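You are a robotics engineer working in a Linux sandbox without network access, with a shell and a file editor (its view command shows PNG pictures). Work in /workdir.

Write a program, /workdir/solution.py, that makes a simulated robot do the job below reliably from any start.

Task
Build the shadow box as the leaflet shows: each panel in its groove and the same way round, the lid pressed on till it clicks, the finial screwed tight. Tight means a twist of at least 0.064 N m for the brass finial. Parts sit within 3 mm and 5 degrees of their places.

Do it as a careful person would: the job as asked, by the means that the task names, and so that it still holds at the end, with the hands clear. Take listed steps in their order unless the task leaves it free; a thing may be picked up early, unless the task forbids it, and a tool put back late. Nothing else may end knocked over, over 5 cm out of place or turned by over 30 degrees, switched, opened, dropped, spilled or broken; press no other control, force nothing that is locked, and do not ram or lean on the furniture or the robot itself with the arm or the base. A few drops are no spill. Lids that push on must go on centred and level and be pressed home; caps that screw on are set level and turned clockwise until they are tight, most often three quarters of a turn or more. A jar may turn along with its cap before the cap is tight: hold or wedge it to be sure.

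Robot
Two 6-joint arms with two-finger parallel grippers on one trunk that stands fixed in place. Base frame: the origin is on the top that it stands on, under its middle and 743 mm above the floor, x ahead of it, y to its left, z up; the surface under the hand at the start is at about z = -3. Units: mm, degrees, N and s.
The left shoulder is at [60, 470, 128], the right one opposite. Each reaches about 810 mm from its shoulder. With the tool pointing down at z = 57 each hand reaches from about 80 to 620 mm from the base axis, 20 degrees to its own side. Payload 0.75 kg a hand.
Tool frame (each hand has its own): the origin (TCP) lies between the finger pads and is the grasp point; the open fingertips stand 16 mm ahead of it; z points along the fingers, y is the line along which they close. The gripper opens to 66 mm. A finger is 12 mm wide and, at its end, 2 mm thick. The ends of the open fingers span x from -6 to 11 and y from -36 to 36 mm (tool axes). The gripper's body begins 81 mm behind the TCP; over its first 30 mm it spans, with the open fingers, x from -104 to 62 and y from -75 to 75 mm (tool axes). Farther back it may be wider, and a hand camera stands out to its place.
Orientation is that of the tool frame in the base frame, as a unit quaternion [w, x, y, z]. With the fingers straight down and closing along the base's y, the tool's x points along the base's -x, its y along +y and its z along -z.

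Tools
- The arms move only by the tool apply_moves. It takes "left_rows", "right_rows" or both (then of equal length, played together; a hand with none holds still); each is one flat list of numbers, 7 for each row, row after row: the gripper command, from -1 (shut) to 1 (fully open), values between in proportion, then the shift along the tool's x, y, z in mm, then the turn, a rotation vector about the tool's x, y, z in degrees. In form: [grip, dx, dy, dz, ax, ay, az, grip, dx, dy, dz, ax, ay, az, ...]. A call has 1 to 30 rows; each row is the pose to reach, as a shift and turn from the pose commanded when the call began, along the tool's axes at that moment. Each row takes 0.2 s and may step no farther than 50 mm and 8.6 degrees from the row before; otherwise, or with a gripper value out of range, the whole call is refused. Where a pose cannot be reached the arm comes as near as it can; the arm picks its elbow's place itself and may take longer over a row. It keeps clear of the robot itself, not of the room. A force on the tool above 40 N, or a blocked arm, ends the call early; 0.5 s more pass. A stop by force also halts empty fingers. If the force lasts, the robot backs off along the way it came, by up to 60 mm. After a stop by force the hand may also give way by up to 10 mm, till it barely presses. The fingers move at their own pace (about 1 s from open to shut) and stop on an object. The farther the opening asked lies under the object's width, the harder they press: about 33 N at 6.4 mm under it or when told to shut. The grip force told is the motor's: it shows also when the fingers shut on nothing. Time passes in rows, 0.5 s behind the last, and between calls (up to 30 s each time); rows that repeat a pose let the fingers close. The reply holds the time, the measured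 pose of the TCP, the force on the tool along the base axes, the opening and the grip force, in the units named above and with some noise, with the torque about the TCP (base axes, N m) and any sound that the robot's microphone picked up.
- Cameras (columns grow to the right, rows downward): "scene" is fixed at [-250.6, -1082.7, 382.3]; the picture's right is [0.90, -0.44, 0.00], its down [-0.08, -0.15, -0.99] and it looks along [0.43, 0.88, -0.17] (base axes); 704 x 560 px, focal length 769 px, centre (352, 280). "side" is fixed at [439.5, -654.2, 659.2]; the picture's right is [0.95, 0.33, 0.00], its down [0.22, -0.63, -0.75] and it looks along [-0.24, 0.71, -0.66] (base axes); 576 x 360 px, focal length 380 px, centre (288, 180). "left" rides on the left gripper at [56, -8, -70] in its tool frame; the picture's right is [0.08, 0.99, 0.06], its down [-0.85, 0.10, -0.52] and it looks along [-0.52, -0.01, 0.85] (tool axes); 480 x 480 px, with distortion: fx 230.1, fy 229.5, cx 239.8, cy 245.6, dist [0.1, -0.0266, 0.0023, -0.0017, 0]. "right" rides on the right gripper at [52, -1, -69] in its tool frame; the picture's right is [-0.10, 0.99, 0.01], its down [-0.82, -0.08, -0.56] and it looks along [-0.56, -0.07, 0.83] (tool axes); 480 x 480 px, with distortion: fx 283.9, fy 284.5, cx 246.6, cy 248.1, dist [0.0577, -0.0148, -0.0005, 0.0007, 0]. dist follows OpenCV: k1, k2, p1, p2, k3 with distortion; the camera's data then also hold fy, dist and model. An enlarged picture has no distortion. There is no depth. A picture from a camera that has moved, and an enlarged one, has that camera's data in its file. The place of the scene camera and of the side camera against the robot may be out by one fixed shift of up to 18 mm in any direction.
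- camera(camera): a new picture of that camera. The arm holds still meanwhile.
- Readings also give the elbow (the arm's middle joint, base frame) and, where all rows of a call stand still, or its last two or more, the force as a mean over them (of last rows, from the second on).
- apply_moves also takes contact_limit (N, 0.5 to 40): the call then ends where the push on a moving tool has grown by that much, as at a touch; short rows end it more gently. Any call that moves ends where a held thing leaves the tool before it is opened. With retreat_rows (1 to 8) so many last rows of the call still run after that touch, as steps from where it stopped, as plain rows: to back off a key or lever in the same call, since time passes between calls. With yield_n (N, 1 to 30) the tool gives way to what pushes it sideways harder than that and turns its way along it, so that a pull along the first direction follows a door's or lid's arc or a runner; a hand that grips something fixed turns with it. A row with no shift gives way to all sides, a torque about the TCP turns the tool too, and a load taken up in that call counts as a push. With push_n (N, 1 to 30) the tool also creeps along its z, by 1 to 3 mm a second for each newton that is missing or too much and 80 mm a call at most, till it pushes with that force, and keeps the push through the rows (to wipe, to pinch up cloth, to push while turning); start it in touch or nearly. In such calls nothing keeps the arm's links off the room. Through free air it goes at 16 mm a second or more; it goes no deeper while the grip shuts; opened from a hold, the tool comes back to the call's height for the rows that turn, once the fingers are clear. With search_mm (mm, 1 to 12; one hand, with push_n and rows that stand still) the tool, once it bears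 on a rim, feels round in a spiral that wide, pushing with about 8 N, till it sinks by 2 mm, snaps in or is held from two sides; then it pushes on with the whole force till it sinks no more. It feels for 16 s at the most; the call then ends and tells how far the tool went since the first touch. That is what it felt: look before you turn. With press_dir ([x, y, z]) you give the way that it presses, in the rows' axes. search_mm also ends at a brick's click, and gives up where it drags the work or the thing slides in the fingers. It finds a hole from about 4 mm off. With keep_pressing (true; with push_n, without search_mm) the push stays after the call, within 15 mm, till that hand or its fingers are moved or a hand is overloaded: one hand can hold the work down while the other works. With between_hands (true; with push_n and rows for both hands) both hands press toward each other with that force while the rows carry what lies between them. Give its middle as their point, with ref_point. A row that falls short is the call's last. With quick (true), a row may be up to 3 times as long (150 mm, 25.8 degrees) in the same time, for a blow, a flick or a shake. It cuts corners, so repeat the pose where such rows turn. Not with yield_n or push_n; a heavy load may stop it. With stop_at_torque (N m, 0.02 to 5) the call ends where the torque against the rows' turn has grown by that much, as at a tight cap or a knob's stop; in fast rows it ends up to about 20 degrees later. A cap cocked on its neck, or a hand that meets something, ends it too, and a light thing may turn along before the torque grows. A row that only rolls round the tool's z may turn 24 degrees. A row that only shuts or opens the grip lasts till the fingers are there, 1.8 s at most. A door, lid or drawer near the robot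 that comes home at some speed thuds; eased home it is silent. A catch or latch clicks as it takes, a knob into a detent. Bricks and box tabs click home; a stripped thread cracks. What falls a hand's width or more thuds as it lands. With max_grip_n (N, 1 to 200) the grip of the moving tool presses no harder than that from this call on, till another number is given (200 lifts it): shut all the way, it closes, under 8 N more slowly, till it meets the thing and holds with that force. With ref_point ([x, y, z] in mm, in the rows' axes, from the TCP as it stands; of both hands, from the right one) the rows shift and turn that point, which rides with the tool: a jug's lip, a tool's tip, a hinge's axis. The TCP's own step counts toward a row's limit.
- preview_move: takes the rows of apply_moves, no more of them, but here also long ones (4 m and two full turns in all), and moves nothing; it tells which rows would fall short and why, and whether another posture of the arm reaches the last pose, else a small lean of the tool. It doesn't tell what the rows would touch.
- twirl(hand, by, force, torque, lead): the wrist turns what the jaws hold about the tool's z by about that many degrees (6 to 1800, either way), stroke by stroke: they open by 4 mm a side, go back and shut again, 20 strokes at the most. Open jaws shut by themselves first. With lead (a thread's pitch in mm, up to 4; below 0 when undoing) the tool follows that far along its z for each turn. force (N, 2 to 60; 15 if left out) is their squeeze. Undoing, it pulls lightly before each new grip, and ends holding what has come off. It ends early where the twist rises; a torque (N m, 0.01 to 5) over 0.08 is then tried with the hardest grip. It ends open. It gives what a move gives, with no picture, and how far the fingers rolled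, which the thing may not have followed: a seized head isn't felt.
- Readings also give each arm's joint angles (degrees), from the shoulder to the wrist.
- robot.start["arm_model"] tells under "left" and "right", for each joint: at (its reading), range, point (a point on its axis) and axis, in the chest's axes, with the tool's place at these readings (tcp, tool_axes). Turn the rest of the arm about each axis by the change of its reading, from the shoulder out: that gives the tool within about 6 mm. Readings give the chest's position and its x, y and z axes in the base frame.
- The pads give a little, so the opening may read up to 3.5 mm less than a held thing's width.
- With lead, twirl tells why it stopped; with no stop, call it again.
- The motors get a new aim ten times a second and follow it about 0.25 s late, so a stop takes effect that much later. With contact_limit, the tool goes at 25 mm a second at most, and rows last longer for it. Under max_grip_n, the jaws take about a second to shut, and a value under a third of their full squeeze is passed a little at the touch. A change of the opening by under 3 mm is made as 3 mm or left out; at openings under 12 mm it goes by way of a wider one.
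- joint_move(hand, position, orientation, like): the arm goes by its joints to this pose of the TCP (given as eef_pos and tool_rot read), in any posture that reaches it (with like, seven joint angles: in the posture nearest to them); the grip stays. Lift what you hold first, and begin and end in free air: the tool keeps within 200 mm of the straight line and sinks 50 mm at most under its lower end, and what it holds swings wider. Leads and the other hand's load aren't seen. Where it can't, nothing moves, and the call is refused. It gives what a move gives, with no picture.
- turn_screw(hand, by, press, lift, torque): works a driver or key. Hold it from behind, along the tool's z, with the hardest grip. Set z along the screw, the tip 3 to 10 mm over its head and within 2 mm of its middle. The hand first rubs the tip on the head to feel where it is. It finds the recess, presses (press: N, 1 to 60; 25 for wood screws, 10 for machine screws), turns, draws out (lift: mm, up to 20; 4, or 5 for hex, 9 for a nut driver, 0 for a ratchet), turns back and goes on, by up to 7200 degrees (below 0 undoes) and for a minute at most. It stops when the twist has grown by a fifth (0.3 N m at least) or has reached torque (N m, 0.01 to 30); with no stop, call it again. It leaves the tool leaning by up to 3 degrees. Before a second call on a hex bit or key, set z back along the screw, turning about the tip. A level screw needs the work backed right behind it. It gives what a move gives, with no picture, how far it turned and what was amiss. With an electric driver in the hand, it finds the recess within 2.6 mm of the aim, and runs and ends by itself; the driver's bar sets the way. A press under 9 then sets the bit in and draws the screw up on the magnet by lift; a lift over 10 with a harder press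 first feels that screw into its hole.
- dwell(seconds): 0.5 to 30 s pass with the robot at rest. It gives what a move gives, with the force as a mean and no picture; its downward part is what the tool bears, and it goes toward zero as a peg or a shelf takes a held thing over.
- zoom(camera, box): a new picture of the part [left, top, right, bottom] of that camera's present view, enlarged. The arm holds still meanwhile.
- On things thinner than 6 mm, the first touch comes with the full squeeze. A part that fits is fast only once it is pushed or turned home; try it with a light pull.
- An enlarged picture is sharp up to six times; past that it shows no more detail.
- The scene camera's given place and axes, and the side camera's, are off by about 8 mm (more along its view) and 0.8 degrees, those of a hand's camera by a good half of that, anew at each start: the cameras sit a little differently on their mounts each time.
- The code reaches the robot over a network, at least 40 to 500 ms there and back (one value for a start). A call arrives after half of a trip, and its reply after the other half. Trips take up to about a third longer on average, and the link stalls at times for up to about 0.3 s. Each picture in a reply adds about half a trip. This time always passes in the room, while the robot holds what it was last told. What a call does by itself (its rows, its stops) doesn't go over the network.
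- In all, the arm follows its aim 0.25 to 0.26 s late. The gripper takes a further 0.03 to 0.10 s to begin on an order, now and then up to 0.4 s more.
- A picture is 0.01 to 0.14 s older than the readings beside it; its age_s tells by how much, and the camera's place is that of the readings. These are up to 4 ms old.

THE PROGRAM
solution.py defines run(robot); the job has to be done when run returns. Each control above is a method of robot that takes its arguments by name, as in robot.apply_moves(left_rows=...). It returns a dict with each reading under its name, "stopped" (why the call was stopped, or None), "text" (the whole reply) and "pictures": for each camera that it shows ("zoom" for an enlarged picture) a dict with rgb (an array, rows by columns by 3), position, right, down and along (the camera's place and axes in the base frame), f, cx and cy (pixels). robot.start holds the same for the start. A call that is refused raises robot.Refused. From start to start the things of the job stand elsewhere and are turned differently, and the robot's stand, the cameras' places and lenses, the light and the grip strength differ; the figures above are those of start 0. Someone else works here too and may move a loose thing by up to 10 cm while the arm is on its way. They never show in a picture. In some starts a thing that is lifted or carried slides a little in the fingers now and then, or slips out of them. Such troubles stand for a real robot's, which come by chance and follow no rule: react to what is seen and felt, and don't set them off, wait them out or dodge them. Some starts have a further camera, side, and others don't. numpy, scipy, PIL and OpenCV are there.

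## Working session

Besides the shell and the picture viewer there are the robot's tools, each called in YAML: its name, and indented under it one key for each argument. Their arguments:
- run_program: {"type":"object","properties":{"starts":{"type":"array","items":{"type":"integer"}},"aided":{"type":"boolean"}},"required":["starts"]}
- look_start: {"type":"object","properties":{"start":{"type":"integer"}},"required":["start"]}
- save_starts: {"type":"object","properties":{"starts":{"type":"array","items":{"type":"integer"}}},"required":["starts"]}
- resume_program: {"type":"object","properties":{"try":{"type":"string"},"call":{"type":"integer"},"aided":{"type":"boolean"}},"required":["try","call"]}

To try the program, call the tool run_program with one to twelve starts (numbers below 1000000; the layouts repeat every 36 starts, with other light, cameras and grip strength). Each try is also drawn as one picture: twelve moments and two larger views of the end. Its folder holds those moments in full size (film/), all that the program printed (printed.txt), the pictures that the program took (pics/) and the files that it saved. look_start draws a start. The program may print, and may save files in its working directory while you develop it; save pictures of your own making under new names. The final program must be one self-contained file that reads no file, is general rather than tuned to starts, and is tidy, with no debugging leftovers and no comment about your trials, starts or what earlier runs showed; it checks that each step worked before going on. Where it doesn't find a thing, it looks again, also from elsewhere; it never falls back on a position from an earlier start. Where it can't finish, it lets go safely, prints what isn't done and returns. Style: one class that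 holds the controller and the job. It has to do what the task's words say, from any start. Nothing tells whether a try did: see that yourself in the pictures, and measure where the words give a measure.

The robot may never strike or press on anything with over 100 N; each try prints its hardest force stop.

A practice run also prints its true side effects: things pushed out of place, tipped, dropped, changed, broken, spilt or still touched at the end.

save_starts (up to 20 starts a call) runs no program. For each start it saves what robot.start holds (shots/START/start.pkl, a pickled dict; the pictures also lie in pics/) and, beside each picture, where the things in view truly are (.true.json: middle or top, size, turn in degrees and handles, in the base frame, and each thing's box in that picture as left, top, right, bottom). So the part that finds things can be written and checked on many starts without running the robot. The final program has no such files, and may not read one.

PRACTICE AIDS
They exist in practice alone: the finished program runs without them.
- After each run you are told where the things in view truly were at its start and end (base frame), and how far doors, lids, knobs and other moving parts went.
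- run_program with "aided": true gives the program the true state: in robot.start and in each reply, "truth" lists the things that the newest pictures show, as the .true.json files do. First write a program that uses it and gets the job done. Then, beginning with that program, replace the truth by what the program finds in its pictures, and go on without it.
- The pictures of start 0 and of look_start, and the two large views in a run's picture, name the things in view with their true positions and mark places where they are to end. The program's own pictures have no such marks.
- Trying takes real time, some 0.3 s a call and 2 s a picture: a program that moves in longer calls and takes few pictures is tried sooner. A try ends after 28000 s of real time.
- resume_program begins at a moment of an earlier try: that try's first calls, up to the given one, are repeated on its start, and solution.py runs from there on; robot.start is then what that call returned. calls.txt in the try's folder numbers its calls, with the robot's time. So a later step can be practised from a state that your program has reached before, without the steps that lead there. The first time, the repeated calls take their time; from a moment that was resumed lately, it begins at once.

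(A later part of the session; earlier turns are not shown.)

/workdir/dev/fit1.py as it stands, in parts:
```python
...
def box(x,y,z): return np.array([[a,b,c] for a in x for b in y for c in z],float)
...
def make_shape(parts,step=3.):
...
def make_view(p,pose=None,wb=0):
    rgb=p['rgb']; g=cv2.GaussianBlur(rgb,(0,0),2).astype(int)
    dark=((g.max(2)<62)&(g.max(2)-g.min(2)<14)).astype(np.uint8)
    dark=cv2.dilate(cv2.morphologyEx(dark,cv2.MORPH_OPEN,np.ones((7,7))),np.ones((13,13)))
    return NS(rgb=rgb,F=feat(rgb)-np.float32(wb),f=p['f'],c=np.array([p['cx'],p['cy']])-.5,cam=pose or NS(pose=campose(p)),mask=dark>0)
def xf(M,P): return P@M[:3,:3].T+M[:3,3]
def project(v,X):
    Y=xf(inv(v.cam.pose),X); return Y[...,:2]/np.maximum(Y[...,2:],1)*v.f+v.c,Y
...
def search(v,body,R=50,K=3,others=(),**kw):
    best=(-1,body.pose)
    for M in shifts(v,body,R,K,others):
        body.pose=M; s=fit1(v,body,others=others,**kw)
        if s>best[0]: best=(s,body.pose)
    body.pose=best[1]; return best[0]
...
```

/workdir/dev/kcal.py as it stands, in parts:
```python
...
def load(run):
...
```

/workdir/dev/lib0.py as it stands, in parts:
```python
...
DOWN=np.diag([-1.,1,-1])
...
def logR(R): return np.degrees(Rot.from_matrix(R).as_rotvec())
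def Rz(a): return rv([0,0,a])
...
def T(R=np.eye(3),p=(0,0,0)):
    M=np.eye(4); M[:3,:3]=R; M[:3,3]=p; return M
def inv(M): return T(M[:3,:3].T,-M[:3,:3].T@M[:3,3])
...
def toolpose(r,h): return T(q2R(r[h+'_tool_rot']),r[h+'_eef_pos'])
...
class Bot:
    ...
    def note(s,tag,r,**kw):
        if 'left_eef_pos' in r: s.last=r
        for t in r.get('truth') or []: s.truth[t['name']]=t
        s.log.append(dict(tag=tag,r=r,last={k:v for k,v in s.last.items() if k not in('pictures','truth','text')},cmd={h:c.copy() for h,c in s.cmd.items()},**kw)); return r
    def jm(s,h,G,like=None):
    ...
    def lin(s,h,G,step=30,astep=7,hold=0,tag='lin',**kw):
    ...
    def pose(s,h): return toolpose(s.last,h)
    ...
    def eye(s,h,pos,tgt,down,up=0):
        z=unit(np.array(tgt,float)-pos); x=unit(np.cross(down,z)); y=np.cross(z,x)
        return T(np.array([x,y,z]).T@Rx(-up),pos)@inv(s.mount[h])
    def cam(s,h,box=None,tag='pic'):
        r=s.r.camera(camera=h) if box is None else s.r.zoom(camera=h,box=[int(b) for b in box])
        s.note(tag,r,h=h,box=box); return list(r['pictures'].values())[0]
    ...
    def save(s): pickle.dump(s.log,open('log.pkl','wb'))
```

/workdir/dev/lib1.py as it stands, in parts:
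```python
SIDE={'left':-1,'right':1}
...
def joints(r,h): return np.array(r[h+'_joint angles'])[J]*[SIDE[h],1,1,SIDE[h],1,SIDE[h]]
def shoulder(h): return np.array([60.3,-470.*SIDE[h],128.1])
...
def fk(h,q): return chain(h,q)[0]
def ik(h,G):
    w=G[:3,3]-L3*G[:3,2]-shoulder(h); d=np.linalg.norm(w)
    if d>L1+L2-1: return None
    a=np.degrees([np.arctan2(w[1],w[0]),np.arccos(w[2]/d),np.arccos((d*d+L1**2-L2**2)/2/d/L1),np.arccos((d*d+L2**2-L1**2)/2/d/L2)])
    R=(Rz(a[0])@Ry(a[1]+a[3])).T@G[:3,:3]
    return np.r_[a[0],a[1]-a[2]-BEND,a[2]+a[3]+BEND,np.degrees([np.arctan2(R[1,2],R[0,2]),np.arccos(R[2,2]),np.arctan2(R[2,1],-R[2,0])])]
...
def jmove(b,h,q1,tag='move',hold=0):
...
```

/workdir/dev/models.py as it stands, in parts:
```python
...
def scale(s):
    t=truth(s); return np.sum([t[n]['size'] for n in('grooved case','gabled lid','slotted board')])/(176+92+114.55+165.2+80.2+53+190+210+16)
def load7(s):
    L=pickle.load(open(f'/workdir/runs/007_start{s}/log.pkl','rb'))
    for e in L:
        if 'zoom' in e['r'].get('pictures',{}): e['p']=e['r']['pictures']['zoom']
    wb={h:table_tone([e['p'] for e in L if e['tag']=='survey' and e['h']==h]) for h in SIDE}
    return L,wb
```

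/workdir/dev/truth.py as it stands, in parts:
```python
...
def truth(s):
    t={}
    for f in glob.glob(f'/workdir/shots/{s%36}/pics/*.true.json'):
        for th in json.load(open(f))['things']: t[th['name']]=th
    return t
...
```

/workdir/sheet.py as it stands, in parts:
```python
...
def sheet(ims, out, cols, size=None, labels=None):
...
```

run_program:
  starts: [24,111]
  aided: true

```text
start 24: the program ran to its end; ended at 103 s after 40 calls; force stops 0; side effects: none; picture: runs/009_start24/film.png
truly, at the start (base frame, mm): grooved case middle [276.0, -17.0, 52.0], turned -87.0 degrees; sky panel middle [326.0, -300.0, 49.0], turned 80.0 degrees; hills panel middle [399.0, 212.0, 49.0], turned -102.0 degrees; village panel middle [289.0, -294.0, 49.0], turned 81.0 degrees; forest panel middle [445.0, 203.0, 49.0], turned 78.0 degrees; stag panel middle [352.0, 222.0, 49.0], turned -102.0 degrees; clear pane middle [251.0, -287.0, 49.0], turned -100.0 degrees; gabled lid middle [152.0, -272.0, 38.0], turned -131.0 degrees; brass finial middle [242.0, 340.0, 7.0], turned -10.0 degrees; slotted board middle [375.0, 217.0, 5.0], turned -102.0 degrees; shadow box leaflet middle [525.0, -96.0, 130.0], turned -104.0 degrees; panel board middle [246.0, -287.0, 5.0], turned -100.0 degrees
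truly, at the end (base frame, mm): grooved case middle [203.0, -51.0, 52.0], turned -134.0 degrees; sky panel middle [326.0, -300.0, 49.0], turned 80.0 degrees; hills panel middle [399.0, 212.0, 49.0], turned -102.0 degrees; village panel middle [289.0, -294.0, 49.0], turned 81.0 degrees; forest panel middle [445.0, 203.0, 49.0], turned 78.0 degrees; stag panel middle [352.0, 222.0, 49.0], turned -102.0 degrees; clear pane middle [251.0, -287.0, 49.0], turned -100.0 degrees; gabled lid middle [152.0, -272.0, 38.0], turned -131.0 degrees; brass finial middle [242.0, 340.0, 7.0], turned -10.0 degrees; panel board middle [246.0, -287.0, 5.0], turned -100.0 degrees; shadow box leaflet middle [525.0, -96.0, 130.0], turned -104.0 degrees; slotted board middle [375.0, 217.0, 5.0], turned -102.0 degrees
3.3 33.1 [0.5, 0.9, 0.8]
[306.4, -18.8, 137.6] [307.74 -15.34 108.27]

start 111: the program crashed; ended at 73 s after 25 calls; force stops 0; side effects: none; picture: runs/009_start111/film.png
truly, at the start (base frame, mm): grooved case middle [299.0, 51.0, 57.0], turned -28.0 degrees; sky panel middle [393.0, -177.0, 53.0], turned 97.0 degrees; hills panel middle [309.0, -188.0, 53.0], turned 97.0 degrees; village panel middle [332.0, 306.0, 53.0], turned 98.0 degrees; forest panel middle [351.0, -182.0, 53.0], turned 97.0 degrees; stag panel middle [227.0, 291.0, 53.0], turned 98.0 degrees; clear pane middle [279.0, 298.0, 53.0], turned 98.0 degrees; gabled lid middle [239.0, -291.0, 37.0], turned -58.0 degrees; brass finial middle [93.0, 286.0, 7.0], turned -171.0 degrees; shadow box leaflet middle [521.0, 50.0, 129.0], turned -86.0 degrees; panel board middle [304.0, -188.0, 5.0], turned -83.0 degrees; slotted board middle [253.0, 294.0, 5.0], turned -82.0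 degrees
truly, at the end (base frame, mm): grooved case middle [299.0, 51.0, 57.0], turned -28.0 degrees; sky panel middle [393.0, -177.0, 53.0], turned 97.0 degrees; hills panel middle [309.0, -188.0, 53.0], turned 97.0 degrees; village panel middle [332.0, 306.0, 53.0], turned 98.0 degrees; forest panel middle [351.0, -182.0, 53.0], turned 97.0 degrees; stag panel middle [227.0, 291.0, 53.0], turned 98.0 degrees; clear pane middle [279.0, 298.0, 53.0], turned 98.0 degrees; gabled lid middle [239.0, -291.0, 37.0], turned -58.0 degrees; brass finial middle [93.0, 286.0, 7.0], turned -171.0 degrees; panel board middle [304.0, -188.0, 5.0], turned -83.0 degrees; slotted board middle [253.0, 294.0, 5.0], turned -82.0 degrees; shadow box leaflet middle [521.0, 50.0, 129.0], turned -86.0 degrees
Traceback (most recent call last):
  File "solution.py", line 125, in run
    try: go(b)
         ~~^^^
  File "solution.py", line 143, in go
    Gs=[C@T(Rz(a)@DOWN,[0,33.5*s,112*s+4]) for a in(0,180)]; G=min(Gs,key=lambda G:abs(ik(h,G)[5]))
                                                               ~~~^^^^^^^^^^^^^^^^^^^^^^^^^^^^^^^^^
  File "solution.py", line 143, in <lambda>
    Gs=[C@T(Rz(a)@DOWN,[0,33.5*s,112*s+4]) for a in(0,180)]; G=min(Gs,key=lambda G:abs(ik(h,G)[5]))
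                                                                                       ~~~~~~~^^^
TypeError: 'NoneType' object is not subscriptable
```

View /workdir/runs/009_start24/film.png

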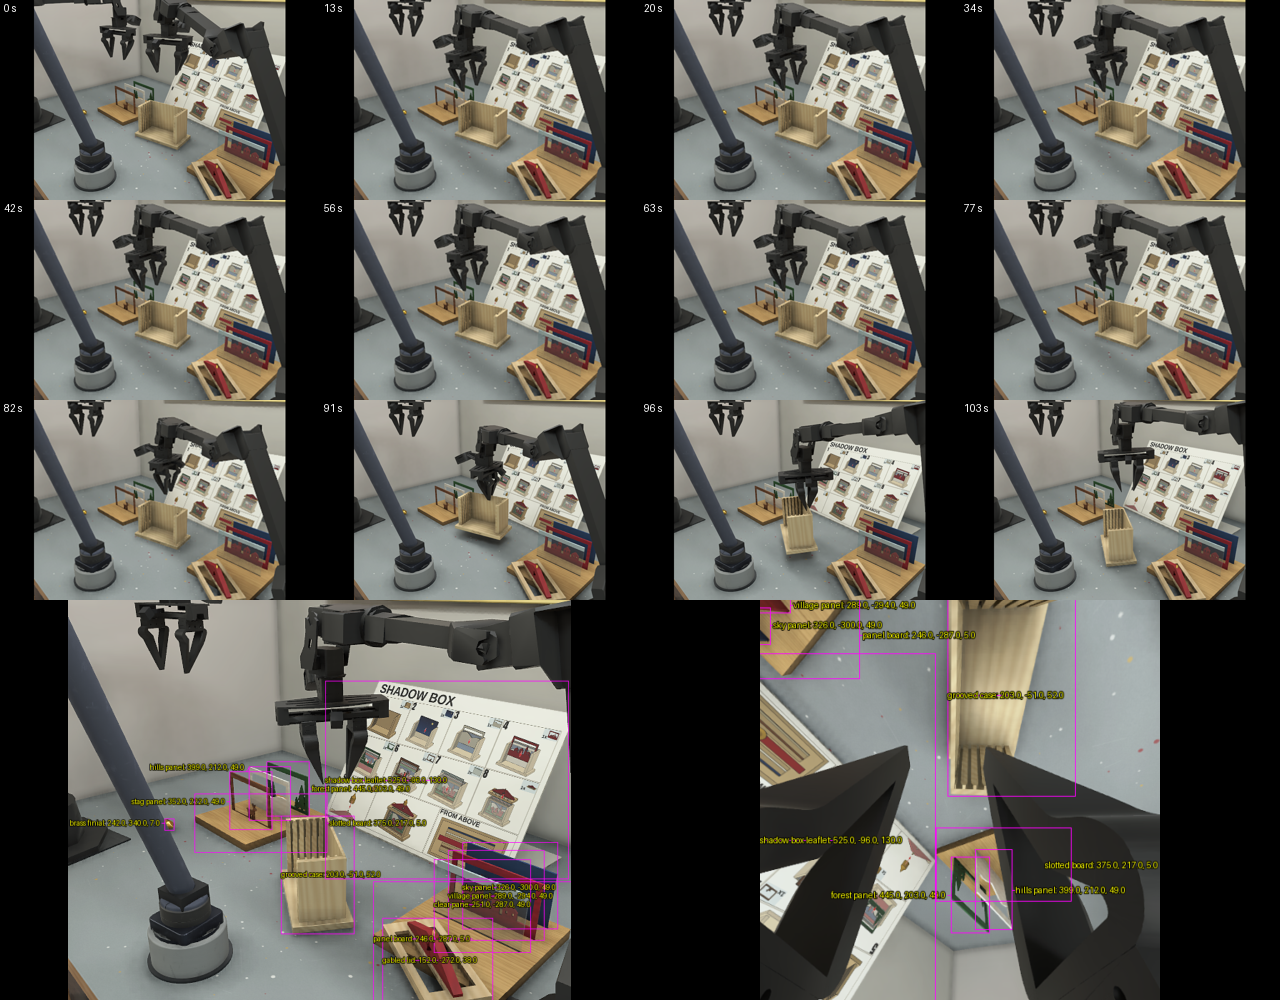

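```bash
cd /workdir && python - <<'E'
import sys; sys.path[:0]=['dev','.']
from models import *
for s in (24,111):
    L=pickle.load(open(f'runs/009_start{s}/log.pkl','rb')); h='right'
    E=[e for e in L if e['tag']=='dith_d']
    d=np.array([ik(h,e['cmd'][h])-ik(h,toolpose(e['last'],h)) for e in E])
    p=np.array([xf(e['cmd'][h],np.array([0,0,100.]))-xf(toolpose(e['last'],h),np.array([0,0,100.])) for e in E])
    print(d.mean(0),d.std(0),p.mean(0),p.std(0))
for e in L[-3:]: print(e['r']['text'])
E
```

```text
[-0.08 -1.25 -0.6   0.07 -0.01 -0.06] [0.07 0.16 0.17 0.04 0.22 0.1 ] [ 1.39  2.9  13.62] [0.48 1.05 1.32]
[-0.01 -1.17 -0.82  0.06  0.16  0.02] [0.11 0.14 0.25 0.09 0.23 0.08] [ 0.84  3.13 14.12] [1.29 1.1  1.65]
t: 66.3
left_eef_pos: [262.0, 297.2, 325.4]
left_tool_rot: [-0.007, 0.002, 1.0, 0.005]
left_wrist_force: [1.3, -0.7, 1.8]
left_mean force: [1.42, -1.69, 1.6]
left_wrist_torque: [-0.03, -0.02, 0.02]
left_opening: 66.0
left_gripper_force: 0.1
left_joint angles: [40.5, -14.3, 0.0, 86.5, 0.1, 108.8, 40.3]
left_elbow: [48.0, 481.0, 433.1]
right_eef_pos: [223.0, -9.1, 200.4]
right_tool_rot: [-0.012, -0.704, 0.71, -0.004]
right_wrist_force: [1.9, 2.4, 1.3]
right_mean force: [1.02, 3.02, 1.42]
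right_wrist_torque: [-0.03, 0.01, -0.05]
right_opening: 66.0
right_gripper_force: 0.1
right_joint angles: [70.5, 28.7, 0.0, 54.1, 0.1, 98.7, -19.1]
right_elbow: [126.0, -285.2, 362.9]
chest position: [0.1, -0.2, 128.0]
chest axes: [[1.0, 0.0, 0.0], [0.0, 1.0, 0.0], [0.0, 0.0, 1.0]]
t: 70.1
left_eef_pos: [261.9, 297.2, 325.4]
left_tool_rot: [-0.007, 0.002, 1.0, 0.005]
left_wrist_force: [1.6, -1.5, 1.3]
left_wrist_torque: [-0.02, -0.03, 0.05]
left_opening: 66.0
left_gripper_force: 0.1
left_joint angles: [40.5, -14.3, 0.0, 86.5, 0.1, 108.8, 40.3]
left_elbow: [48.0, 481.0, 433.1]
right_eef_pos: [219.9, -11.4, 198.8]
right_tool_rot: [-0.019, -0.707, 0.707, -0.008]
right_wrist_force: [-0.2, -0.1, -0.9]
right_wrist_torque: [0.05, -0.02, -0.02]
right_opening: 66.0
right_gripper_force: 0.1
right_joint angles: [70.7, 28.7, 0.0, 54.5, 0.1, 99.3, -19.3]
right_elbow: [125.0, -284.9, 363.1]
right joints allow a turn about the tool's z of: [190.0, -150.0]
chest position: [0.1, -0.2, 128.0]
chest axes: [[1.0, 0.0, 0.0], [0.0, 1.0, 0.0], [0.0, 0.0, 1.0]]
t: 72.7
left_eef_pos: [261.9, 297.2, 325.4]
left_tool_rot: [-0.007, 0.002, 1.0, 0.005]
left_wrist_force: [1.8, -1.5, 0.7]
left_mean force: [1.49, -1.78, 1.7]
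left_wrist_torque: [-0.02, -0.05, 0.03]
left_opening: 66.0
left_gripper_force: 0.1
left_joint angles: [40.5, -14.3, 0.0, 86.5, 0.1, 108.8, 40.3]
left_elbow: [48.0, 481.0, 433.1]
right_eef_pos: [219.9, -11.4, 198.8]
right_tool_rot: [-0.019, -0.707, 0.707, -0.008]
right_wrist_force: [0.0, 0.1, -0.5]
right_mean force: [-0.14, 0.06, -0.77]
right_wrist_torque: [0.0, -0.02, -0.02]
right_opening: 66.0
right_gripper_force: 0.2
right_joint angles: [70.7, 28.7, 0.0, 54.5, 0.1, 99.3, -19.3]
right_elbow: [125.0, -284.9, 363.1]
chest position: [0.1, -0.2, 128.0]
chest axes: [[1.0, 0.0, 0.0], [0.0, 1.0, 0.0], [0.0, 0.0, 1.0]]
```

```bash
cd /workdir && cat dev/collect.py && python - <<'E'
import sys; sys.path[:0]=['dev','.']
from models import *; from sheet import sheet
L,wb=load7(110)
print([(e['tag'],e['h'][0]) for e in L if 'p' in e])
ims=[];lab=[]
for s in (110,113,117):
    L,wb=load7(s)
    for e in L:
        if e['tag'] in('survey','survey2') and 'p' in e: ims.append(e['p']['rgb'][:,:,::-1]); lab.append(f"{s} {e['tag']} {e['h']}")
print(len(ims))
sheet(ims,'v/a.jpg',len(ims)//3 if len(ims)<=18 else len(ims)//6,(300,300),lab)
E
```

```text
def run(robot):
    b=Bot(robot)
    try: go(b)
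    finally: b.save()
def go(b):
    rng=np.random.default_rng(int(b.last['left_eef_pos'][0]*10))
    def sp(h,y,pitch,z=340): return T(Rz(90*SIDE[h])@Ry(pitch)@DOWN,[230,-SIDE[h]*y,z])
    home={h:T(DOWN,[260,-SIDE[h]*300,330]) for h in SIDE}
    def shot(h,tgt,rad,tag):
        p=b.r.start['pictures'][h]
        Y=(inv(b.pose(h)@b.mount[h])@np.r_[tgt,1])[:3]; u=Y[:2]/Y[2]*p['f']+[p['cx'],p['cy']]; w=min(239,p['f']*rad/Y[2])
        u=np.clip(u,w,480-w); b.cam(h,[*(u-w),*(u+w)],tag)
    for h in SIDE:
        b.lin(h,T(DOWN,[*b.cmd[h][:2,3]*.85+.15*shoulder(h)[:2],300]))
        b.jm(h,home[h])
    for h in SIDE:
        for y,pitch in((260,18),(230,0),(140,-15)):
            jmove(b,h,ik(h,sp(h,y,pitch,330)),hold=1)
            b.cam(h,[0,0,480,480],'survey'); b.tiles(h,2,'survey2',1); b.cam(h,[100,130,400,430],'finger')
        jmove(b,h,ik(h,home[h]))
    c=b.truth['shadow box leaflet']; C=T(Rz(c['yaw']),c['centre']); h='right' if c['centre'][1]<0 else 'left'
    def at(p): return (C@np.r_[p,1])[:3]
    for off in range(40,300,20):
        pos=at([SIDE[h]*off,-260,200]); q=ik(h,b.eye(h,pos,at([0,-30,0]),[0,0,1],up=20))
        if okq(q): break
    jmove(b,h,q,hold=1); b.cam(h,[0,0,480,480],'leaf')
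    for x in(-100,100): shot(h,at([x,-17,25]),130,'leafz')
    jmove(b,h,ik(h,home[h]))
    c=b.truth['grooved case']; C=T(Rz(c['yaw']),[*c['centre'][:2],c['foot_top_z'][0]])
    for h in SIDE:
        todo=[('case',C[:3,3]+[0,0,70],None)]*7
        for n,t in b.truth.items():
            if t['centre'][1]*SIDE[h]>0: continue
            if n in('slotted board','panel board'):
                R=Rz(t['yaw']); todo+=[(n,t['centre']+R@[0,35,40],R@Rx(a)@[0,0,1]) for a in(-24,24)]
            if n in('gabled lid','brass finial'): todo+=[(n,np.array(t['centre']),None)]*2
        for nm,tgt,d0 in todo:
          for it in range(3000):
            az=rng.uniform(0,360); el=rng.uniform(50,88); d=Rz(az)@Ry(-el)@[1,0,0] if d0 is None else unit(d0+rng.normal(size=3)*it/3000)
            G=b.eye(h,tgt+d*rng.uniform(230,340),tgt,Rz(rng.normal()*45)@((tgt-shoulder(h))*[1,1,0]),up=22); q=ik(h,G)
            if not okq(q) or G[2,3]<190 or q[1]<-12 or max((G@[-110,0,-120,1])[0]-60,G[0,3])>b.truth['shadow box leaflet']['centre'][0]-90 or (G@[0,0,-200,1])[0]<90 or (G@[0,0,-200,1])[1]>400: continue
            jmove(b,h,q,hold=2); shot(h,tgt,{'brass finial':40,'case':125,'gabled lid':115}.get(nm,140),nm+'_z'); break
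        jmove(b,h,ik(h,home[h]))
[('survey', 'l'), ('survey2', 'l'), ('survey2', 'l'), ('finger', 'l'), ('survey', 'l'), ('survey2', 'l'), ('survey2', 'l'), ('finger', 'l'), ('survey', 'l'), ('survey2', 'l'), ('survey2', 'l'), ('finger', 'l'), ('survey', 'r'), ('survey2', 'r'), ('survey2', 'r'), ('finger', 'r'), ('survey', 'r'), ('survey2', 'r'), ('survey2', 'r'), ('finger', 'r'), ('survey', 'r'), ('survey2', 'r'), ('survey2', 'r'), ('finger', 'r'), ('leaf', 'l'), ('leafz', 'l'), ('leafz', 'l'), ('case_z', 'l'), ('case_z', 'l'), ('case_z', 'l'), ('case_z', 'l'), ('case_z', 'l'), ('case_z', 'l'), ('case_z', 'l'), ('brass finial_z', 'l'), ('brass finial_z', 'l'), ('slotted board_z', 'l'), ('slotted board_z', 'l'), ('case_z', 'r'), ('case_z', 'r'), ('case_z', 'r'), ('case_z', 'r'), ('case_z', 'r'), ('case_z', 'r'), ('case_z', 'r'), ('gabled lid_z', 'r'), ('gabled lid_z', 'r'), ('panel board_z', 'r'), ('panel board_z', 'r')]
54
```

View /workdir/v/a.jpg

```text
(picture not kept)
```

```bash
cd /workdir && cat > dev/x.py <<'E'
def run(robot):
    b=Bot(robot)
    try: go(b)
    finally: b.save()
def rows(b,Q,tag):
    a={}
    for h in Q:
        D=[inv(b.cmd[h])@fk(h,q) for q in Q[h]]
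        a[h+'_rows']=[float(x) for M in D for x in(b.grip[h],*M[:3,3],*logR(M[:3,:3]))]; b.cmd[h]=fk(h,Q[h][-1])
    b.note(tag,b.r.apply_moves(**a))
def go(b):
    rng=np.random.default_rng(1)
    home={h:T(DOWN,[260,-SIDE[h]*300,330]) for h in SIDE}
    for h in SIDE:
        b.lin(h,T(DOWN,[*b.cmd[h][:2,3]*.85+.15*shoulder(h)[:2],300])); b.jm(h,home[h])
    h='right'; G=T(DOWN,[220,-10,225]); q=ik(h,G); jmove(b,h,q)
    A=np.array([.05,.08,.08,.025,.025,.06])
    for sg,n in((1,30),(-1,40)):
        for k in range(n):
            q=q+sg*A; rows(b,{h:[q]},'st')
E
cat dev/lib0.py dev/lib1.py dev/x.py > solution.py
```

```text
(no output)
```

run_program:
  starts: [24,111]
  aided: true

```text
start 24: the program ran to its end; ended at 88 s after 75 calls; force stops 0; side effects: none; picture: runs/010_start24/film.png
truly, at the start (base frame, mm): grooved case middle [276.0, -17.0, 52.0], turned -87.0 degrees; sky panel middle [326.0, -300.0, 49.0], turned 80.0 degrees; hills panel middle [399.0, 212.0, 49.0], turned -102.0 degrees; village panel middle [289.0, -294.0, 49.0], turned 81.0 degrees; forest panel middle [445.0, 203.0, 49.0], turned 78.0 degrees; stag panel middle [352.0, 222.0, 49.0], turned -102.0 degrees; clear pane middle [251.0, -287.0, 49.0], turned -100.0 degrees; gabled lid middle [152.0, -272.0, 38.0], turned -131.0 degrees; brass finial middle [242.0, 340.0, 7.0], turned -10.0 degrees; slotted board middle [375.0, 217.0, 5.0], turned -102.0 degrees; shadow box leaflet middle [525.0, -96.0, 130.0], turned -104.0 degrees; panel board middle [246.0, -287.0, 5.0], turned -100.0 degrees
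truly, at the end (base frame, mm): grooved case middle [276.0, -17.0, 52.0], turned -87.0 degrees; sky panel middle [326.0, -300.0, 49.0], turned 80.0 degrees; hills panel middle [399.0, 212.0, 49.0], turned -102.0 degrees; village panel middle [289.0, -294.0, 49.0], turned 81.0 degrees; forest panel middle [445.0, 203.0, 49.0], turned 78.0 degrees; stag panel middle [352.0, 222.0, 49.0], turned -102.0 degrees; clear pane middle [251.0, -287.0, 49.0], turned -100.0 degrees; gabled lid middle [152.0, -272.0, 38.0], turned -131.0 degrees; brass finial middle [242.0, 340.0, 7.0], turned -10.0 degrees; shadow box leaflet middle [525.0, -96.0, 130.0], turned -104.0 degrees; slotted board middle [375.0, 217.0, 5.0], turned -102.0 degrees; panel board middle [246.0, -287.0, 5.0], turned -100.0 degrees

start 111: the program ran to its end; ended at 67 s after 75 calls; force stops 0; side effects: none; picture: runs/010_start111/film.png
truly, at the start (base frame, mm): grooved case middle [299.0, 51.0, 57.0], turned -28.0 degrees; sky panel middle [393.0, -177.0, 53.0], turned 97.0 degrees; hills panel middle [309.0, -188.0, 53.0], turned 97.0 degrees; village panel middle [332.0, 306.0, 53.0], turned 98.0 degrees; forest panel middle [351.0, -182.0, 53.0], turned 97.0 degrees; stag panel middle [227.0, 291.0, 53.0], turned 98.0 degrees; clear pane middle [279.0, 298.0, 53.0], turned 98.0 degrees; gabled lid middle [239.0, -291.0, 37.0], turned -58.0 degrees; brass finial middle [93.0, 286.0, 7.0], turned -171.0 degrees; shadow box leaflet middle [521.0, 50.0, 129.0], turned -86.0 degrees; panel board middle [304.0, -188.0, 5.0], turned -83.0 degrees; slotted board middle [253.0, 294.0, 5.0], turned -82.0 degrees
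truly, at the end (base frame, mm): grooved case middle [299.0, 51.0, 57.0], turned -28.0 degrees; sky panel middle [393.0, -177.0, 53.0], turned 97.0 degrees; hills panel middle [309.0, -188.0, 53.0], turned 97.0 degrees; village panel middle [332.0, 306.0, 53.0], turned 98.0 degrees; forest panel middle [351.0, -182.0, 53.0], turned 97.0 degrees; stag panel middle [227.0, 291.0, 53.0], turned 98.0 degrees; clear pane middle [279.0, 298.0, 53.0], turned 98.0 degrees; gabled lid middle [239.0, -291.0, 37.0], turned -58.0 degrees; brass finial middle [93.0, 286.0, 7.0], turned -171.0 degrees; panel board middle [304.0, -188.0, 5.0], turned -83.0 degrees; slotted board middle [253.0, 294.0, 5.0], turned -82.0 degrees; shadow box leaflet middle [521.0, 50.0, 129.0], turned -86.0 degrees
```

```bash
cd /workdir && cat > dev/plot.py <<'E'
import cv2,numpy as np
def plot(series,size=(400,220),title='',line=True):
    im=np.full((size[1],size[0],3),255,np.uint8); series=[np.c_[np.arange(len(s)),s] if np.ndim(s)==1 else np.array(s,float) for s in series]
    A=np.vstack(series); lo,hi=A.min(0),A.max(0)+1e-9
    for s,c in zip(series,[(255,0,0),(0,0,255),(0,160,0),(0,0,0),(200,0,200),(0,160,200)]*5):
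        p=((s-lo)/(hi-lo)*[size[0]-20,30-size[1]]+[10,size[1]-10]).astype(np.int32)
        if line: cv2.polylines(im,[p],False,c,1,cv2.LINE_AA)
        else:
            for x in p: cv2.circle(im,tuple(x.tolist()),2,c,-1)
    cv2.putText(im,f'{title} x[{lo[0]:.1f},{hi[0]:.1f}] y[{lo[1]:.2f},{hi[1]:.2f}]',(5,12),0,.42,(0,0,0),1); cv2.rectangle(im,(0,0),size,(0,0,0)); return im
E
python - <<'E'
import sys; sys.path[:0]=['dev','.']
from models import *; from sheet import sheet; from plot import plot
ims=[]
for s in (24,111):
    L=pickle.load(open(f'runs/010_start{s}/log.pkl','rb')); h='right'
    E=[e for e in L if e['tag']=='st']
    c=np.array([ik(h,e['cmd'][h]) for e in E]); m=np.array([ik(h,toolpose(e['last'],h)) for e in E]); j=np.array([joints(e['last'],h) for e in E])
    ims+=[plot([c[:,i],m[:,i],j[:,i]],title=f'j{i}') for i in range(6)]
print({k:v for k,v in L[0]['r']['pictures']['left'].items() if k!='rgb'}); print(E[0]['last'])
sheet(ims,'v/a.jpg',3)
E
```

```text
{'position': array([254.6, 191.3, 357.7]), 'right': array([-0.03,  0.99,  0.1 ]), 'down': array([ 0.86, -0.02,  0.5 ]), 'along': array([ 0.5 ,  0.1 , -0.86]), 'f': 249.6, 'cx': 243.2, 'cy': 236.0, 'fy': 249.8, 'dist': array([ 0.1 , -0.03, -0.  ,  0.  ,  0.  ]), 'model': 'radial', 'age_s': 0.036}
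{'stopped': None, 't': 8.3, 'left_eef_pos': [261.8, 297.0, 325.4], 'left_tool_rot': [-0.006, 0.001, 1.0, 0.004], 'left_wrist_force': [2.2, -1.2, 1.9], 'left_wrist_torque': [-0.01, -0.04, 0.06], 'left_opening': 66.0, 'left_gripper_force': 0.1, 'left_joint angles': [40.6, -14.4, 0.0, 86.6, 0.1, 108.6, 40.4], 'left_elbow': [47.0, 480.9, 433.0], 'right_eef_pos': [224.9, -13.3, 212.5], 'right_tool_rot': [-0.005, 0.002, 1.0, -0.013], 'right_wrist_force': [-1.3, -4.3, -2.1], 'right_wrist_torque': [0.0, 0.0, 0.06], 'right_opening': 66.0, 'right_gripper_force': 0.0, 'right_joint angles': [70.2, 28.4, 0.0, 52.4, 0.0, 100.8, 70.3], 'right_elbow': [126.1, -287.0, 364.0], "right joints allow a turn about the tool's z of": [100.0, -240.0], 'chest position': [0.1, -0.2, 128.0], 'chest axes': [[1.0, 0.0, 0.0], [0.0, 1.0, 0.0], [0.0, 0.0, 1.0]]}
```

View /workdir/v/a.jpg

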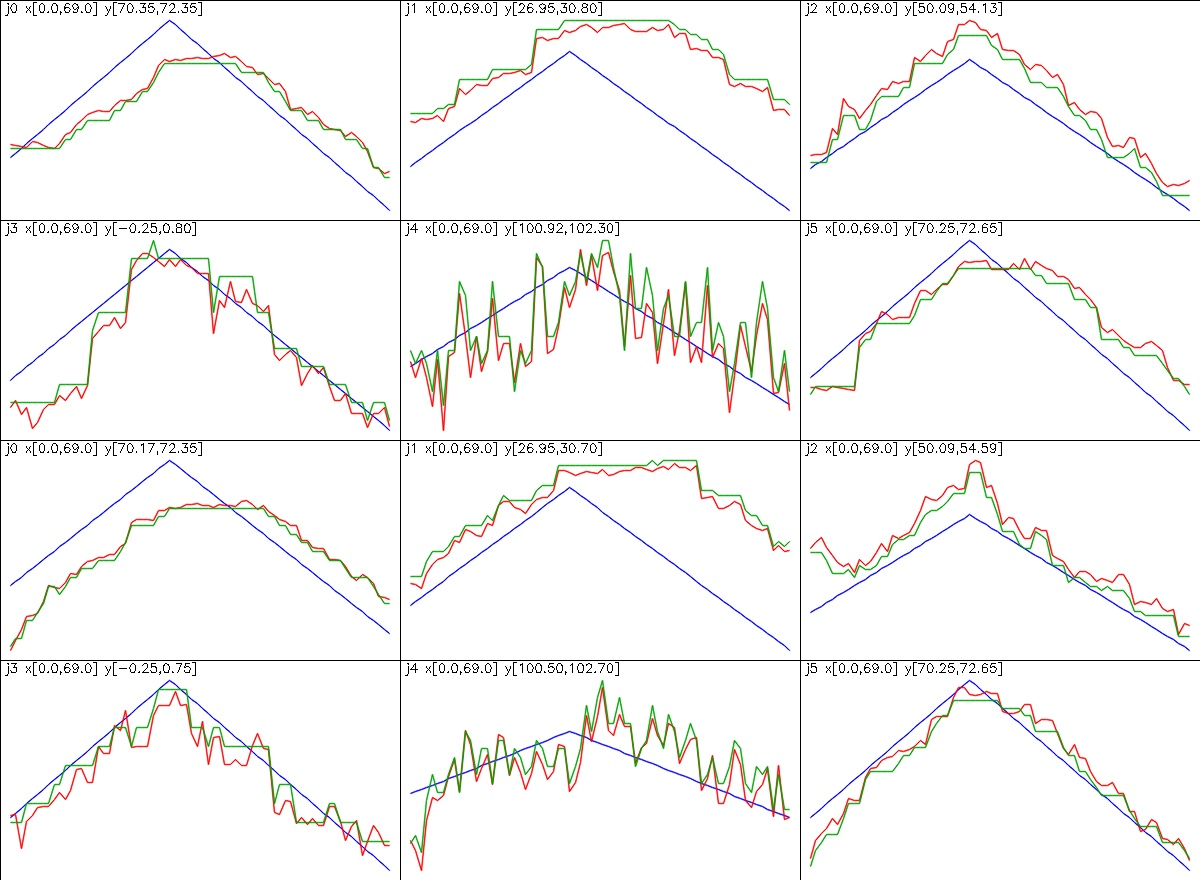

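```bash
cd /workdir && python - <<'E'
import sys; sys.path[:0]=['dev','.']
from models import *; from sheet import sheet; from plot import plot
for s in (24,111):
    L=pickle.load(open(f'runs/010_start{s}/log.pkl','rb')); h='right'
    E=[e for e in L if e['tag']=='st']
    c=np.array([ik(h,e['cmd'][h]) for e in E]); j=np.array([joints(e['last'],h) for e in E])
    print(np.corrcoef(np.diff(j-c,axis=0).T))
    for z in (0,100):
        p=np.array([xf(e['cmd'][h],np.array([0,0,z]))-xf(toolpose(e['last'],h),np.array([0,0,z])) for e in E]); print(np.diff(p,axis=0).std(0)/1.41)
    print('left',np.array([joints(e['last'],'left') for e in E]).std(0))
    print(np.c_[j-c,[e['last']['right_wrist_force']+e['last']['right_wrist_torque']+[e['last']['t']] for e in E]][30:45])
L=pickle.load(open(f'runs/009_start111/log.pkl','rb'))
print(np.array([joints(e['last'],h) for e in L if e['tag'].startswith('dith')])[:12])
E
```

```text
[[ 1.    0.12  0.13 -0.18 -0.    0.21]
 [ 0.12  1.   -0.35  0.13  0.57  0.39]
 [ 0.13 -0.35  1.   -0.17 -0.48 -0.11]
 [-0.18  0.13 -0.17  1.    0.24  0.12]
 [-0.    0.57 -0.48  0.24  1.    0.24]
 [ 0.21  0.39 -0.11  0.12  0.24  1.  ]]
[0.39 0.54 0.77]
[0.55 0.9  0.76]
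left [0.   0.03 0.05 0.   0.   0.  ]
[[-0.4   0.73  0.59 -0.03 -0.08 -0.29 -0.6  -2.6  -0.7   0.05 -0.01  0.06 44.  ]
 [-0.35  0.81  0.67 -0.    0.15 -0.23  0.   -4.3  -1.2   0.04  0.02  0.04 45.1 ]
 [-0.3   0.89  0.75  0.03 -0.03 -0.17 -1.3  -1.5  -0.3  -0.03  0.03  0.02 46.4 ]
 [-0.25  0.97  0.63  0.05  0.2  -0.11 -0.6  -5.2  -1.8   0.05  0.01 -0.01 47.5 ]
 [-0.2   1.05  0.61  0.07  0.12 -0.05 -0.8  -1.6  -0.5  -0.02  0.05  0.01 48.6 ]
 [-0.15  1.13  0.49  0.1   0.35  0.01 -1.7  -3.9  -2.    0.06  0.    0.01 49.7 ]
 [-0.1   1.21  0.57  0.13  0.37  0.07 -1.   -3.6  -1.7   0.04 -0.03  0.02 50.7 ]
 [-0.05  1.29  0.65 -0.15  0.2   0.13 -0.2  -2.6  -0.6  -0.02  0.03 -0.01 51.8 ]
 [-0.    1.37  0.73  0.07  0.02  0.19 -1.   -3.4  -1.8   0.04 -0.02 -0.02 52.9 ]
 [ 0.05  1.45  0.61  0.1  -0.35  0.25  1.2   3.2  -0.2  -0.02 -0.01 -0.01 54.2 ]
 [ 0.1   1.53  0.39  0.12  0.37  0.31 -1.7  -3.   -1.1   0.04 -0.02 -0.06 55.3 ]
 [ 0.15  1.61  0.47  0.15 -0.    0.27  0.4   2.6   0.5  -0.03  0.   -0.02 56.4 ]
 [ 0.1   1.69  0.55  0.18  0.02  0.33  0.4   2.1   0.    0.01  0.01 -0.04 57.6 ]
 [ 0.15  1.77  0.53  0.2   0.35  0.29 -0.1  -1.6  -1.6  -0.02 -0.01 -0.03 58.6 ]
 [ 0.2   1.85  0.61  0.23  0.17  0.35 -1.3  -0.6  -1.3   0.03 -0.03 -0.07 59.8 ]]
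[[ 1.    0.31  0.04 -0.18  0.28  0.31]
 [ 0.31  1.   -0.29  0.17  0.59  0.05]
 [ 0.04 -0.29  1.   -0.23 -0.65 -0.19]
 [-0.18  0.17 -0.23  1.    0.37 -0.  ]
 [ 0.28  0.59 -0.65  0.37  1.    0.36]
 [ 0.31  0.05 -0.19 -0.    0.36  1.  ]]
[0.4  0.42 0.8 ]
[0.53 0.73 0.78]
left [0. 0. 0. 0. 0. 0.]
[[-0.5   0.53  1.09 -0.03 -0.38 -0.19  0.2  -0.6  -0.5   0.02 -0.03  0.   33.8 ]
 [-0.45  0.61  1.17 -0.   -0.15 -0.13 -0.4  -2.1  -1.9   0.02  0.01  0.02 34.7 ]
 [-0.4   0.69  0.65  0.03  0.37 -0.07 -1.6  -4.6  -1.5  -0.01 -0.08  0.   35.6 ]
 [-0.35  0.77  0.73 -0.15  0.1  -0.01 -0.5  -1.7  -0.5  -0.03  0.03 -0.03 36.4 ]
 [-0.3   0.85  0.41 -0.13  0.52  0.05 -1.1  -4.2  -1.7   0.05  0.   -0.03 37.4 ]
 [-0.25  0.93  0.09 -0.1   0.75  0.01 -1.3  -3.8  -2.    0.01 -0.04 -0.04 38.2 ]
 [-0.2   1.01  0.17 -0.17  0.27  0.07  0.1  -1.2  -0.3  -0.05  0.02  0.02 39.1 ]
 [-0.15  1.09  0.25 -0.05  0.3   0.13  0.2  -0.1   0.3  -0.03 -0.03  0.01 39.9 ]
 [-0.1   1.17  0.03 -0.03  0.62  0.19 -0.4  -3.9  -1.9   0.01 -0.01  0.03 40.7 ]
 [-0.05  1.25  0.01 -0.1   0.35  0.15 -0.6   0.1  -0.2   0.01  0.    0.01 41.6 ]
 [-0.    1.33  0.09 -0.08  0.37  0.21 -0.2  -0.7  -0.5   0.03  0.02  0.03 42.4 ]
 [ 0.05  1.41  0.57 -0.05 -0.1   0.07  0.1   0.2  -0.6   0.04 -0.02 -0.02 43.3 ]
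 [ 0.1   1.49  0.55 -0.02  0.12  0.13 -0.1  -0.5  -1.    0.01 -0.01 -0.01 44.2 ]
 [ 0.15  1.57  0.53 -0.    0.25  0.19  0.   -2.   -1.2  -0.06  0.   -0.03 45.  ]
 [ 0.2   1.75  0.01  0.03  0.67  0.25  0.1  -1.8  -1.1   0.02  0.   -0.03 45.9 ]]
[[ 70.8  28.8  54.    0.   99.1 -19.3]
 [ 70.8  28.8  54.    0.   99.1 -19.3]
 [ 70.9  28.6  54.2  -0.3  99.7 -19.2]
 [ 70.9  28.6  54.2  -0.3  99.7 -19.2]
 [ 70.8  28.6  54.5  -0.1  98.7 -19.2]
 [ 70.8  28.6  54.5  -0.1  98.7 -19.2]
 [ 70.8  28.5  54.7  -0.2  99.  -18.9]
 [ 70.8  28.5  54.7  -0.2  99.  -18.9]
 [ 71.3  28.5  54.1  -0.1  99.  -18.9]
 [ 71.3  28.5  54.1  -0.1  99.  -18.9]
 [ 70.8  28.5  54.2   0.1  99.2 -19. ]
 [ 70.8  28.5  54.2   0.1  99.2 -19. ]]
```

```bash
cd /workdir && cat > dev/x.py <<'E'
def run(robot):
    b=Bot(robot)
    try: go(b)
    finally: b.save()
def rows(b,Q,tag,**kw):
    a={}
    for h in Q:
        D=[inv(b.cmd[h])@M for M in Q[h]]
        a[h+'_rows']=[round(float(x),5) for M in D for x in(b.grip[h],*M[:3,3],*logR(M[:3,:3]))]; b.cmd[h]=Q[h][-1]
    b.note(tag,b.r.apply_moves(**a,**kw))
def go(b):
    rng=np.random.default_rng(1)
    home={h:T(DOWN,[260,-SIDE[h]*300,330]) for h in SIDE}
    for h in SIDE:
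        b.lin(h,T(DOWN,[*b.cmd[h][:2,3]*.85+.15*shoulder(h)[:2],300])); b.jm(h,home[h])
    h='right'; G=T(DOWN,[220,-10,225]); q=ik(h,G); jmove(b,h,q)
    def up(z): return T(p=[0,0,z])@G
    for k in range(15): rows(b,{h:[G]},'zero1')
    for k in range(15): rows(b,{h:[G]*4},'zero4')
    for k in range(15): rows(b,{h:[up(.1*(k%2))]},'tiny1')
    for k in range(15): rows(b,{h:[up(.1*(k%2))]*4},'tiny4')
    for tag,zs,kw in(('d1',[0],{}),('d1h',[0]*4,{}),('d5',[8,6,4,2,0],{}),('d20',np.arange(19,-1,-1)/2,{}),('dc',[0],dict(contact_limit=30)),('dy',[8,6,4,2,0],dict(yield_n=30))):
        for k in range(12):
            rows(b,{h:[up(15),up(10)]},'u'); rows(b,{h:[up(z) for z in zs]},tag,**kw)
E
cat dev/lib0.py dev/lib1.py dev/x.py > solution.py
```

```text
(no output)
```

run_program:
  starts: [24]
  aided: true

```text
start 24: the program ran to its end; ended at 344 s after 209 calls; force stops 0; side effects: none; picture: runs/011_start24/film.png
truly, at the start (base frame, mm): grooved case middle [276.0, -17.0, 52.0], turned -87.0 degrees; sky panel middle [326.0, -300.0, 49.0], turned 80.0 degrees; hills panel middle [399.0, 212.0, 49.0], turned -102.0 degrees; village panel middle [289.0, -294.0, 49.0], turned 81.0 degrees; forest panel middle [445.0, 203.0, 49.0], turned 78.0 degrees; stag panel middle [352.0, 222.0, 49.0], turned -102.0 degrees; clear pane middle [251.0, -287.0, 49.0], turned -100.0 degrees; gabled lid middle [152.0, -272.0, 38.0], turned -131.0 degrees; brass finial middle [242.0, 340.0, 7.0], turned -10.0 degrees; slotted board middle [375.0, 217.0, 5.0], turned -102.0 degrees; shadow box leaflet middle [525.0, -96.0, 130.0], turned -104.0 degrees; panel board middle [246.0, -287.0, 5.0], turned -100.0 degrees
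truly, at the end (base frame, mm): grooved case middle [276.0, -17.0, 52.0], turned -87.0 degrees; sky panel middle [326.0, -300.0, 49.0], turned 80.0 degrees; hills panel middle [399.0, 212.0, 49.0], turned -102.0 degrees; village panel middle [289.0, -294.0, 49.0], turned 81.0 degrees; forest panel middle [445.0, 203.0, 49.0], turned 78.0 degrees; stag panel middle [352.0, 222.0, 49.0], turned -102.0 degrees; clear pane middle [251.0, -287.0, 49.0], turned -100.0 degrees; gabled lid middle [152.0, -272.0, 38.0], turned -131.0 degrees; brass finial middle [242.0, 340.0, 7.0], turned -10.0 degrees; shadow box leaflet middle [525.0, -96.0, 130.0], turned -104.0 degrees; slotted board middle [375.0, 217.0, 5.0], turned -102.0 degrees; panel board middle [246.0, -287.0, 5.0], turned -100.0 degrees
```

```bash
cd /workdir && python - <<'E'
import sys; sys.path[:0]=['dev','.']
from models import *
L=pickle.load(open(f'runs/011_start24/log.pkl','rb')); h='right'
for tag in 'zero1 zero4 tiny1 tiny4 d1 d1h d5 d20 dc dy'.split():
    E=[e for e in L if e['tag']==tag]
    c=np.array([ik(h,e['cmd'][h]) for e in E]); j=np.array([joints(e['last'],h) for e in E])
    p=[np.array([xf(e['cmd'][h],np.array([0,0,z]))-xf(toolpose(e['last'],h),np.array([0,0,z])) for e in E]) for z in(0,100)]
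    print(tag,(j-c).mean(0),(j-c).std(0),p[0].std(0),p[1].std(0),p[1].mean(0))
print([l for l in E[0]['r']['text'].split('\n') if not l.startswith(('left','chest'))])
E
```

```text
zero1 [ 0.15  0.85  0.51 -0.1   0.25 -0.15] [0. 0. 0. 0. 0. 0.] [0. 0. 0.] [0. 0. 0.] [1.89 3.6  9.76]
zero4 [ 0.15  0.92  0.43 -0.1   0.25 -0.15] [0.   0.04 0.04 0.   0.   0.  ] [0.04 0.22 0.09] [0.08 0.3  0.09] [1.86 3.13 9.91]
tiny1 [ 0.15  0.94  0.33 -0.1   0.18 -0.15] [0.   0.   0.03 0.   0.06 0.  ] [0.13 0.2  0.15] [0.13 0.32 0.15] [1.52 2.36 9.47]
tiny4 [ 0.15  0.94  0.25 -0.1   0.2  -0.15] [0.   0.   0.05 0.   0.05 0.  ] [0.09 0.24 0.15] [0.09 0.33 0.14] [1.53 2.47 9.22]
d1 [ 0.15  1.6  -0.27 -0.1   0.31 -0.15] [0.   0.11 0.2  0.   0.13 0.  ] [0.16 0.22 1.44] [0.18 0.37 1.43] [ 0.85  0.92 12.22]
d1h [ 0.15  1.68 -0.15 -0.1   0.19 -0.15] [0.   0.05 0.21 0.   0.15 0.  ] [0.15 0.17 0.93] [0.2  0.28 0.93] [ 0.93  0.93 13.36]
d5 [ 0.15  1.75 -0.18 -0.1   0.23 -0.15] [0.   0.   0.29 0.   0.15 0.  ] [0.16 0.34 1.39] [0.24 0.65 1.38] [ 0.83  0.88 13.36]
d20 [ 0.15  1.75 -0.11 -0.1   0.19 -0.15] [0.   0.   0.2  0.   0.11 0.  ] [0.12 0.14 1.05] [0.24 0.34 1.04] [ 0.88  1.04 13.8 ]
dc [ 0.15  1.71 -0.08 -0.1   0.19 -0.11] [0.   0.05 0.29 0.   0.16 0.05] [0.16 0.29 1.5 ] [0.21 0.57 1.49] [ 0.9   1.18 13.78]
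dy [ 0.15  1.75 -0.65 -0.1   0.56 -0.1 ] [0.   0.05 0.39 0.   0.25 0.05] [0.11 0.36 1.82] [0.15 0.61 1.81] [ 0.7   0.63 11.55]
['t: 308.0', 'right_eef_pos: [220.0, -8.1, 212.7]', 'right_tool_rot: [-0.003, -0.001, 1.0, -0.014]', 'right_wrist_force: [1.3, 4.2, 2.0]', 'right_wrist_torque: [-0.09, -0.04, 0.0]', 'right_opening: 66.0', 'right_gripper_force: 0.1', 'right_joint angles: [71.0, 29.4, 0.0, 50.6, -0.1, 101.7, 70.7]', 'right_elbow: [125.0, -282.0, 359.9]', "right joints allow a turn about the tool's z of: [100.0, -240.0]"]
```

```bash
cd /workdir
cat > dev/panels.py <<'E'
import sys; sys.path[:0]=['dev','.']
from models import *; from sheet import sheet
import fit1 as F1
board=make_shape([(box((-95,95),(-105,105),(0,16)),3)],4)
acc={}; col={}
for s in range(108,120):
    L,wb=load7(s); t=truth(s); sc=scale(s)
    for e in L:
        if not e['tag'].endswith('board_z'): continue
        B=t[e['tag'][:-2]]; M=T(Rz(B['yaw']),[*B['centre'][:2],B['foot_top_z'][0]])
        v=make_view(e['p'],wb=wb[e['h']]); b=NS(shape=board,s=sc,pose=M.copy()); q=search(v,b,R=80,prior=(20,20,20,.05,.05,.05))
        if q<.25: continue
        for n,p in t.items():
            if not n.endswith(('panel','pane')): continue
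            d=xf(inv(M),np.array(p['centre']))/sc
            if abs(d[:2]).max()>100: continue
            y=min((-25,25,75,5,45,85),key=lambda y:abs(y-d[1])); fl=np.cos(np.radians(p['yaw']-B['yaw']))<0
            P=b.pose@T(Rz(180*fl),np.array([0,y,4])*sc)
            X,Z=np.meshgrid(np.arange(-80,80,.4),np.arange(110,-2,-.4)); eye=xf(inv(P),v.cam.pose[:3,3])
            u=project(v,xf(P,np.dstack([X,0*X+1.5*np.sign(eye[1]),Z])*sc))[0].astype(np.float32)
            acc.setdefault(n,[]).append((abs(eye[1])/(eye[2]-50),eye[1]<0,s,cv2.remap(v.rgb,u[...,0],u[...,1],cv2.INTER_CUBIC)[:,:,::-1],cv2.remap(v.F,u[...,0],u[...,1],cv2.INTER_LINEAR)))
pickle.dump(acc,open('v/panels.pkl','wb'))
ims=[];lab=[]
for n,a in acc.items():
    a.sort(key=lambda x:-x[0])
    for fr in(1,0):
        x=[x for x in a if x[1]==fr][0]; ims.append(x[3]); lab.append(f'{n} front={fr} {x[2]}')
sheet(ims,'v/a.jpg',4,None,lab)
E
OMP_NUM_THREADS=1 python dev/panels.py
```

```text
(no output)
```

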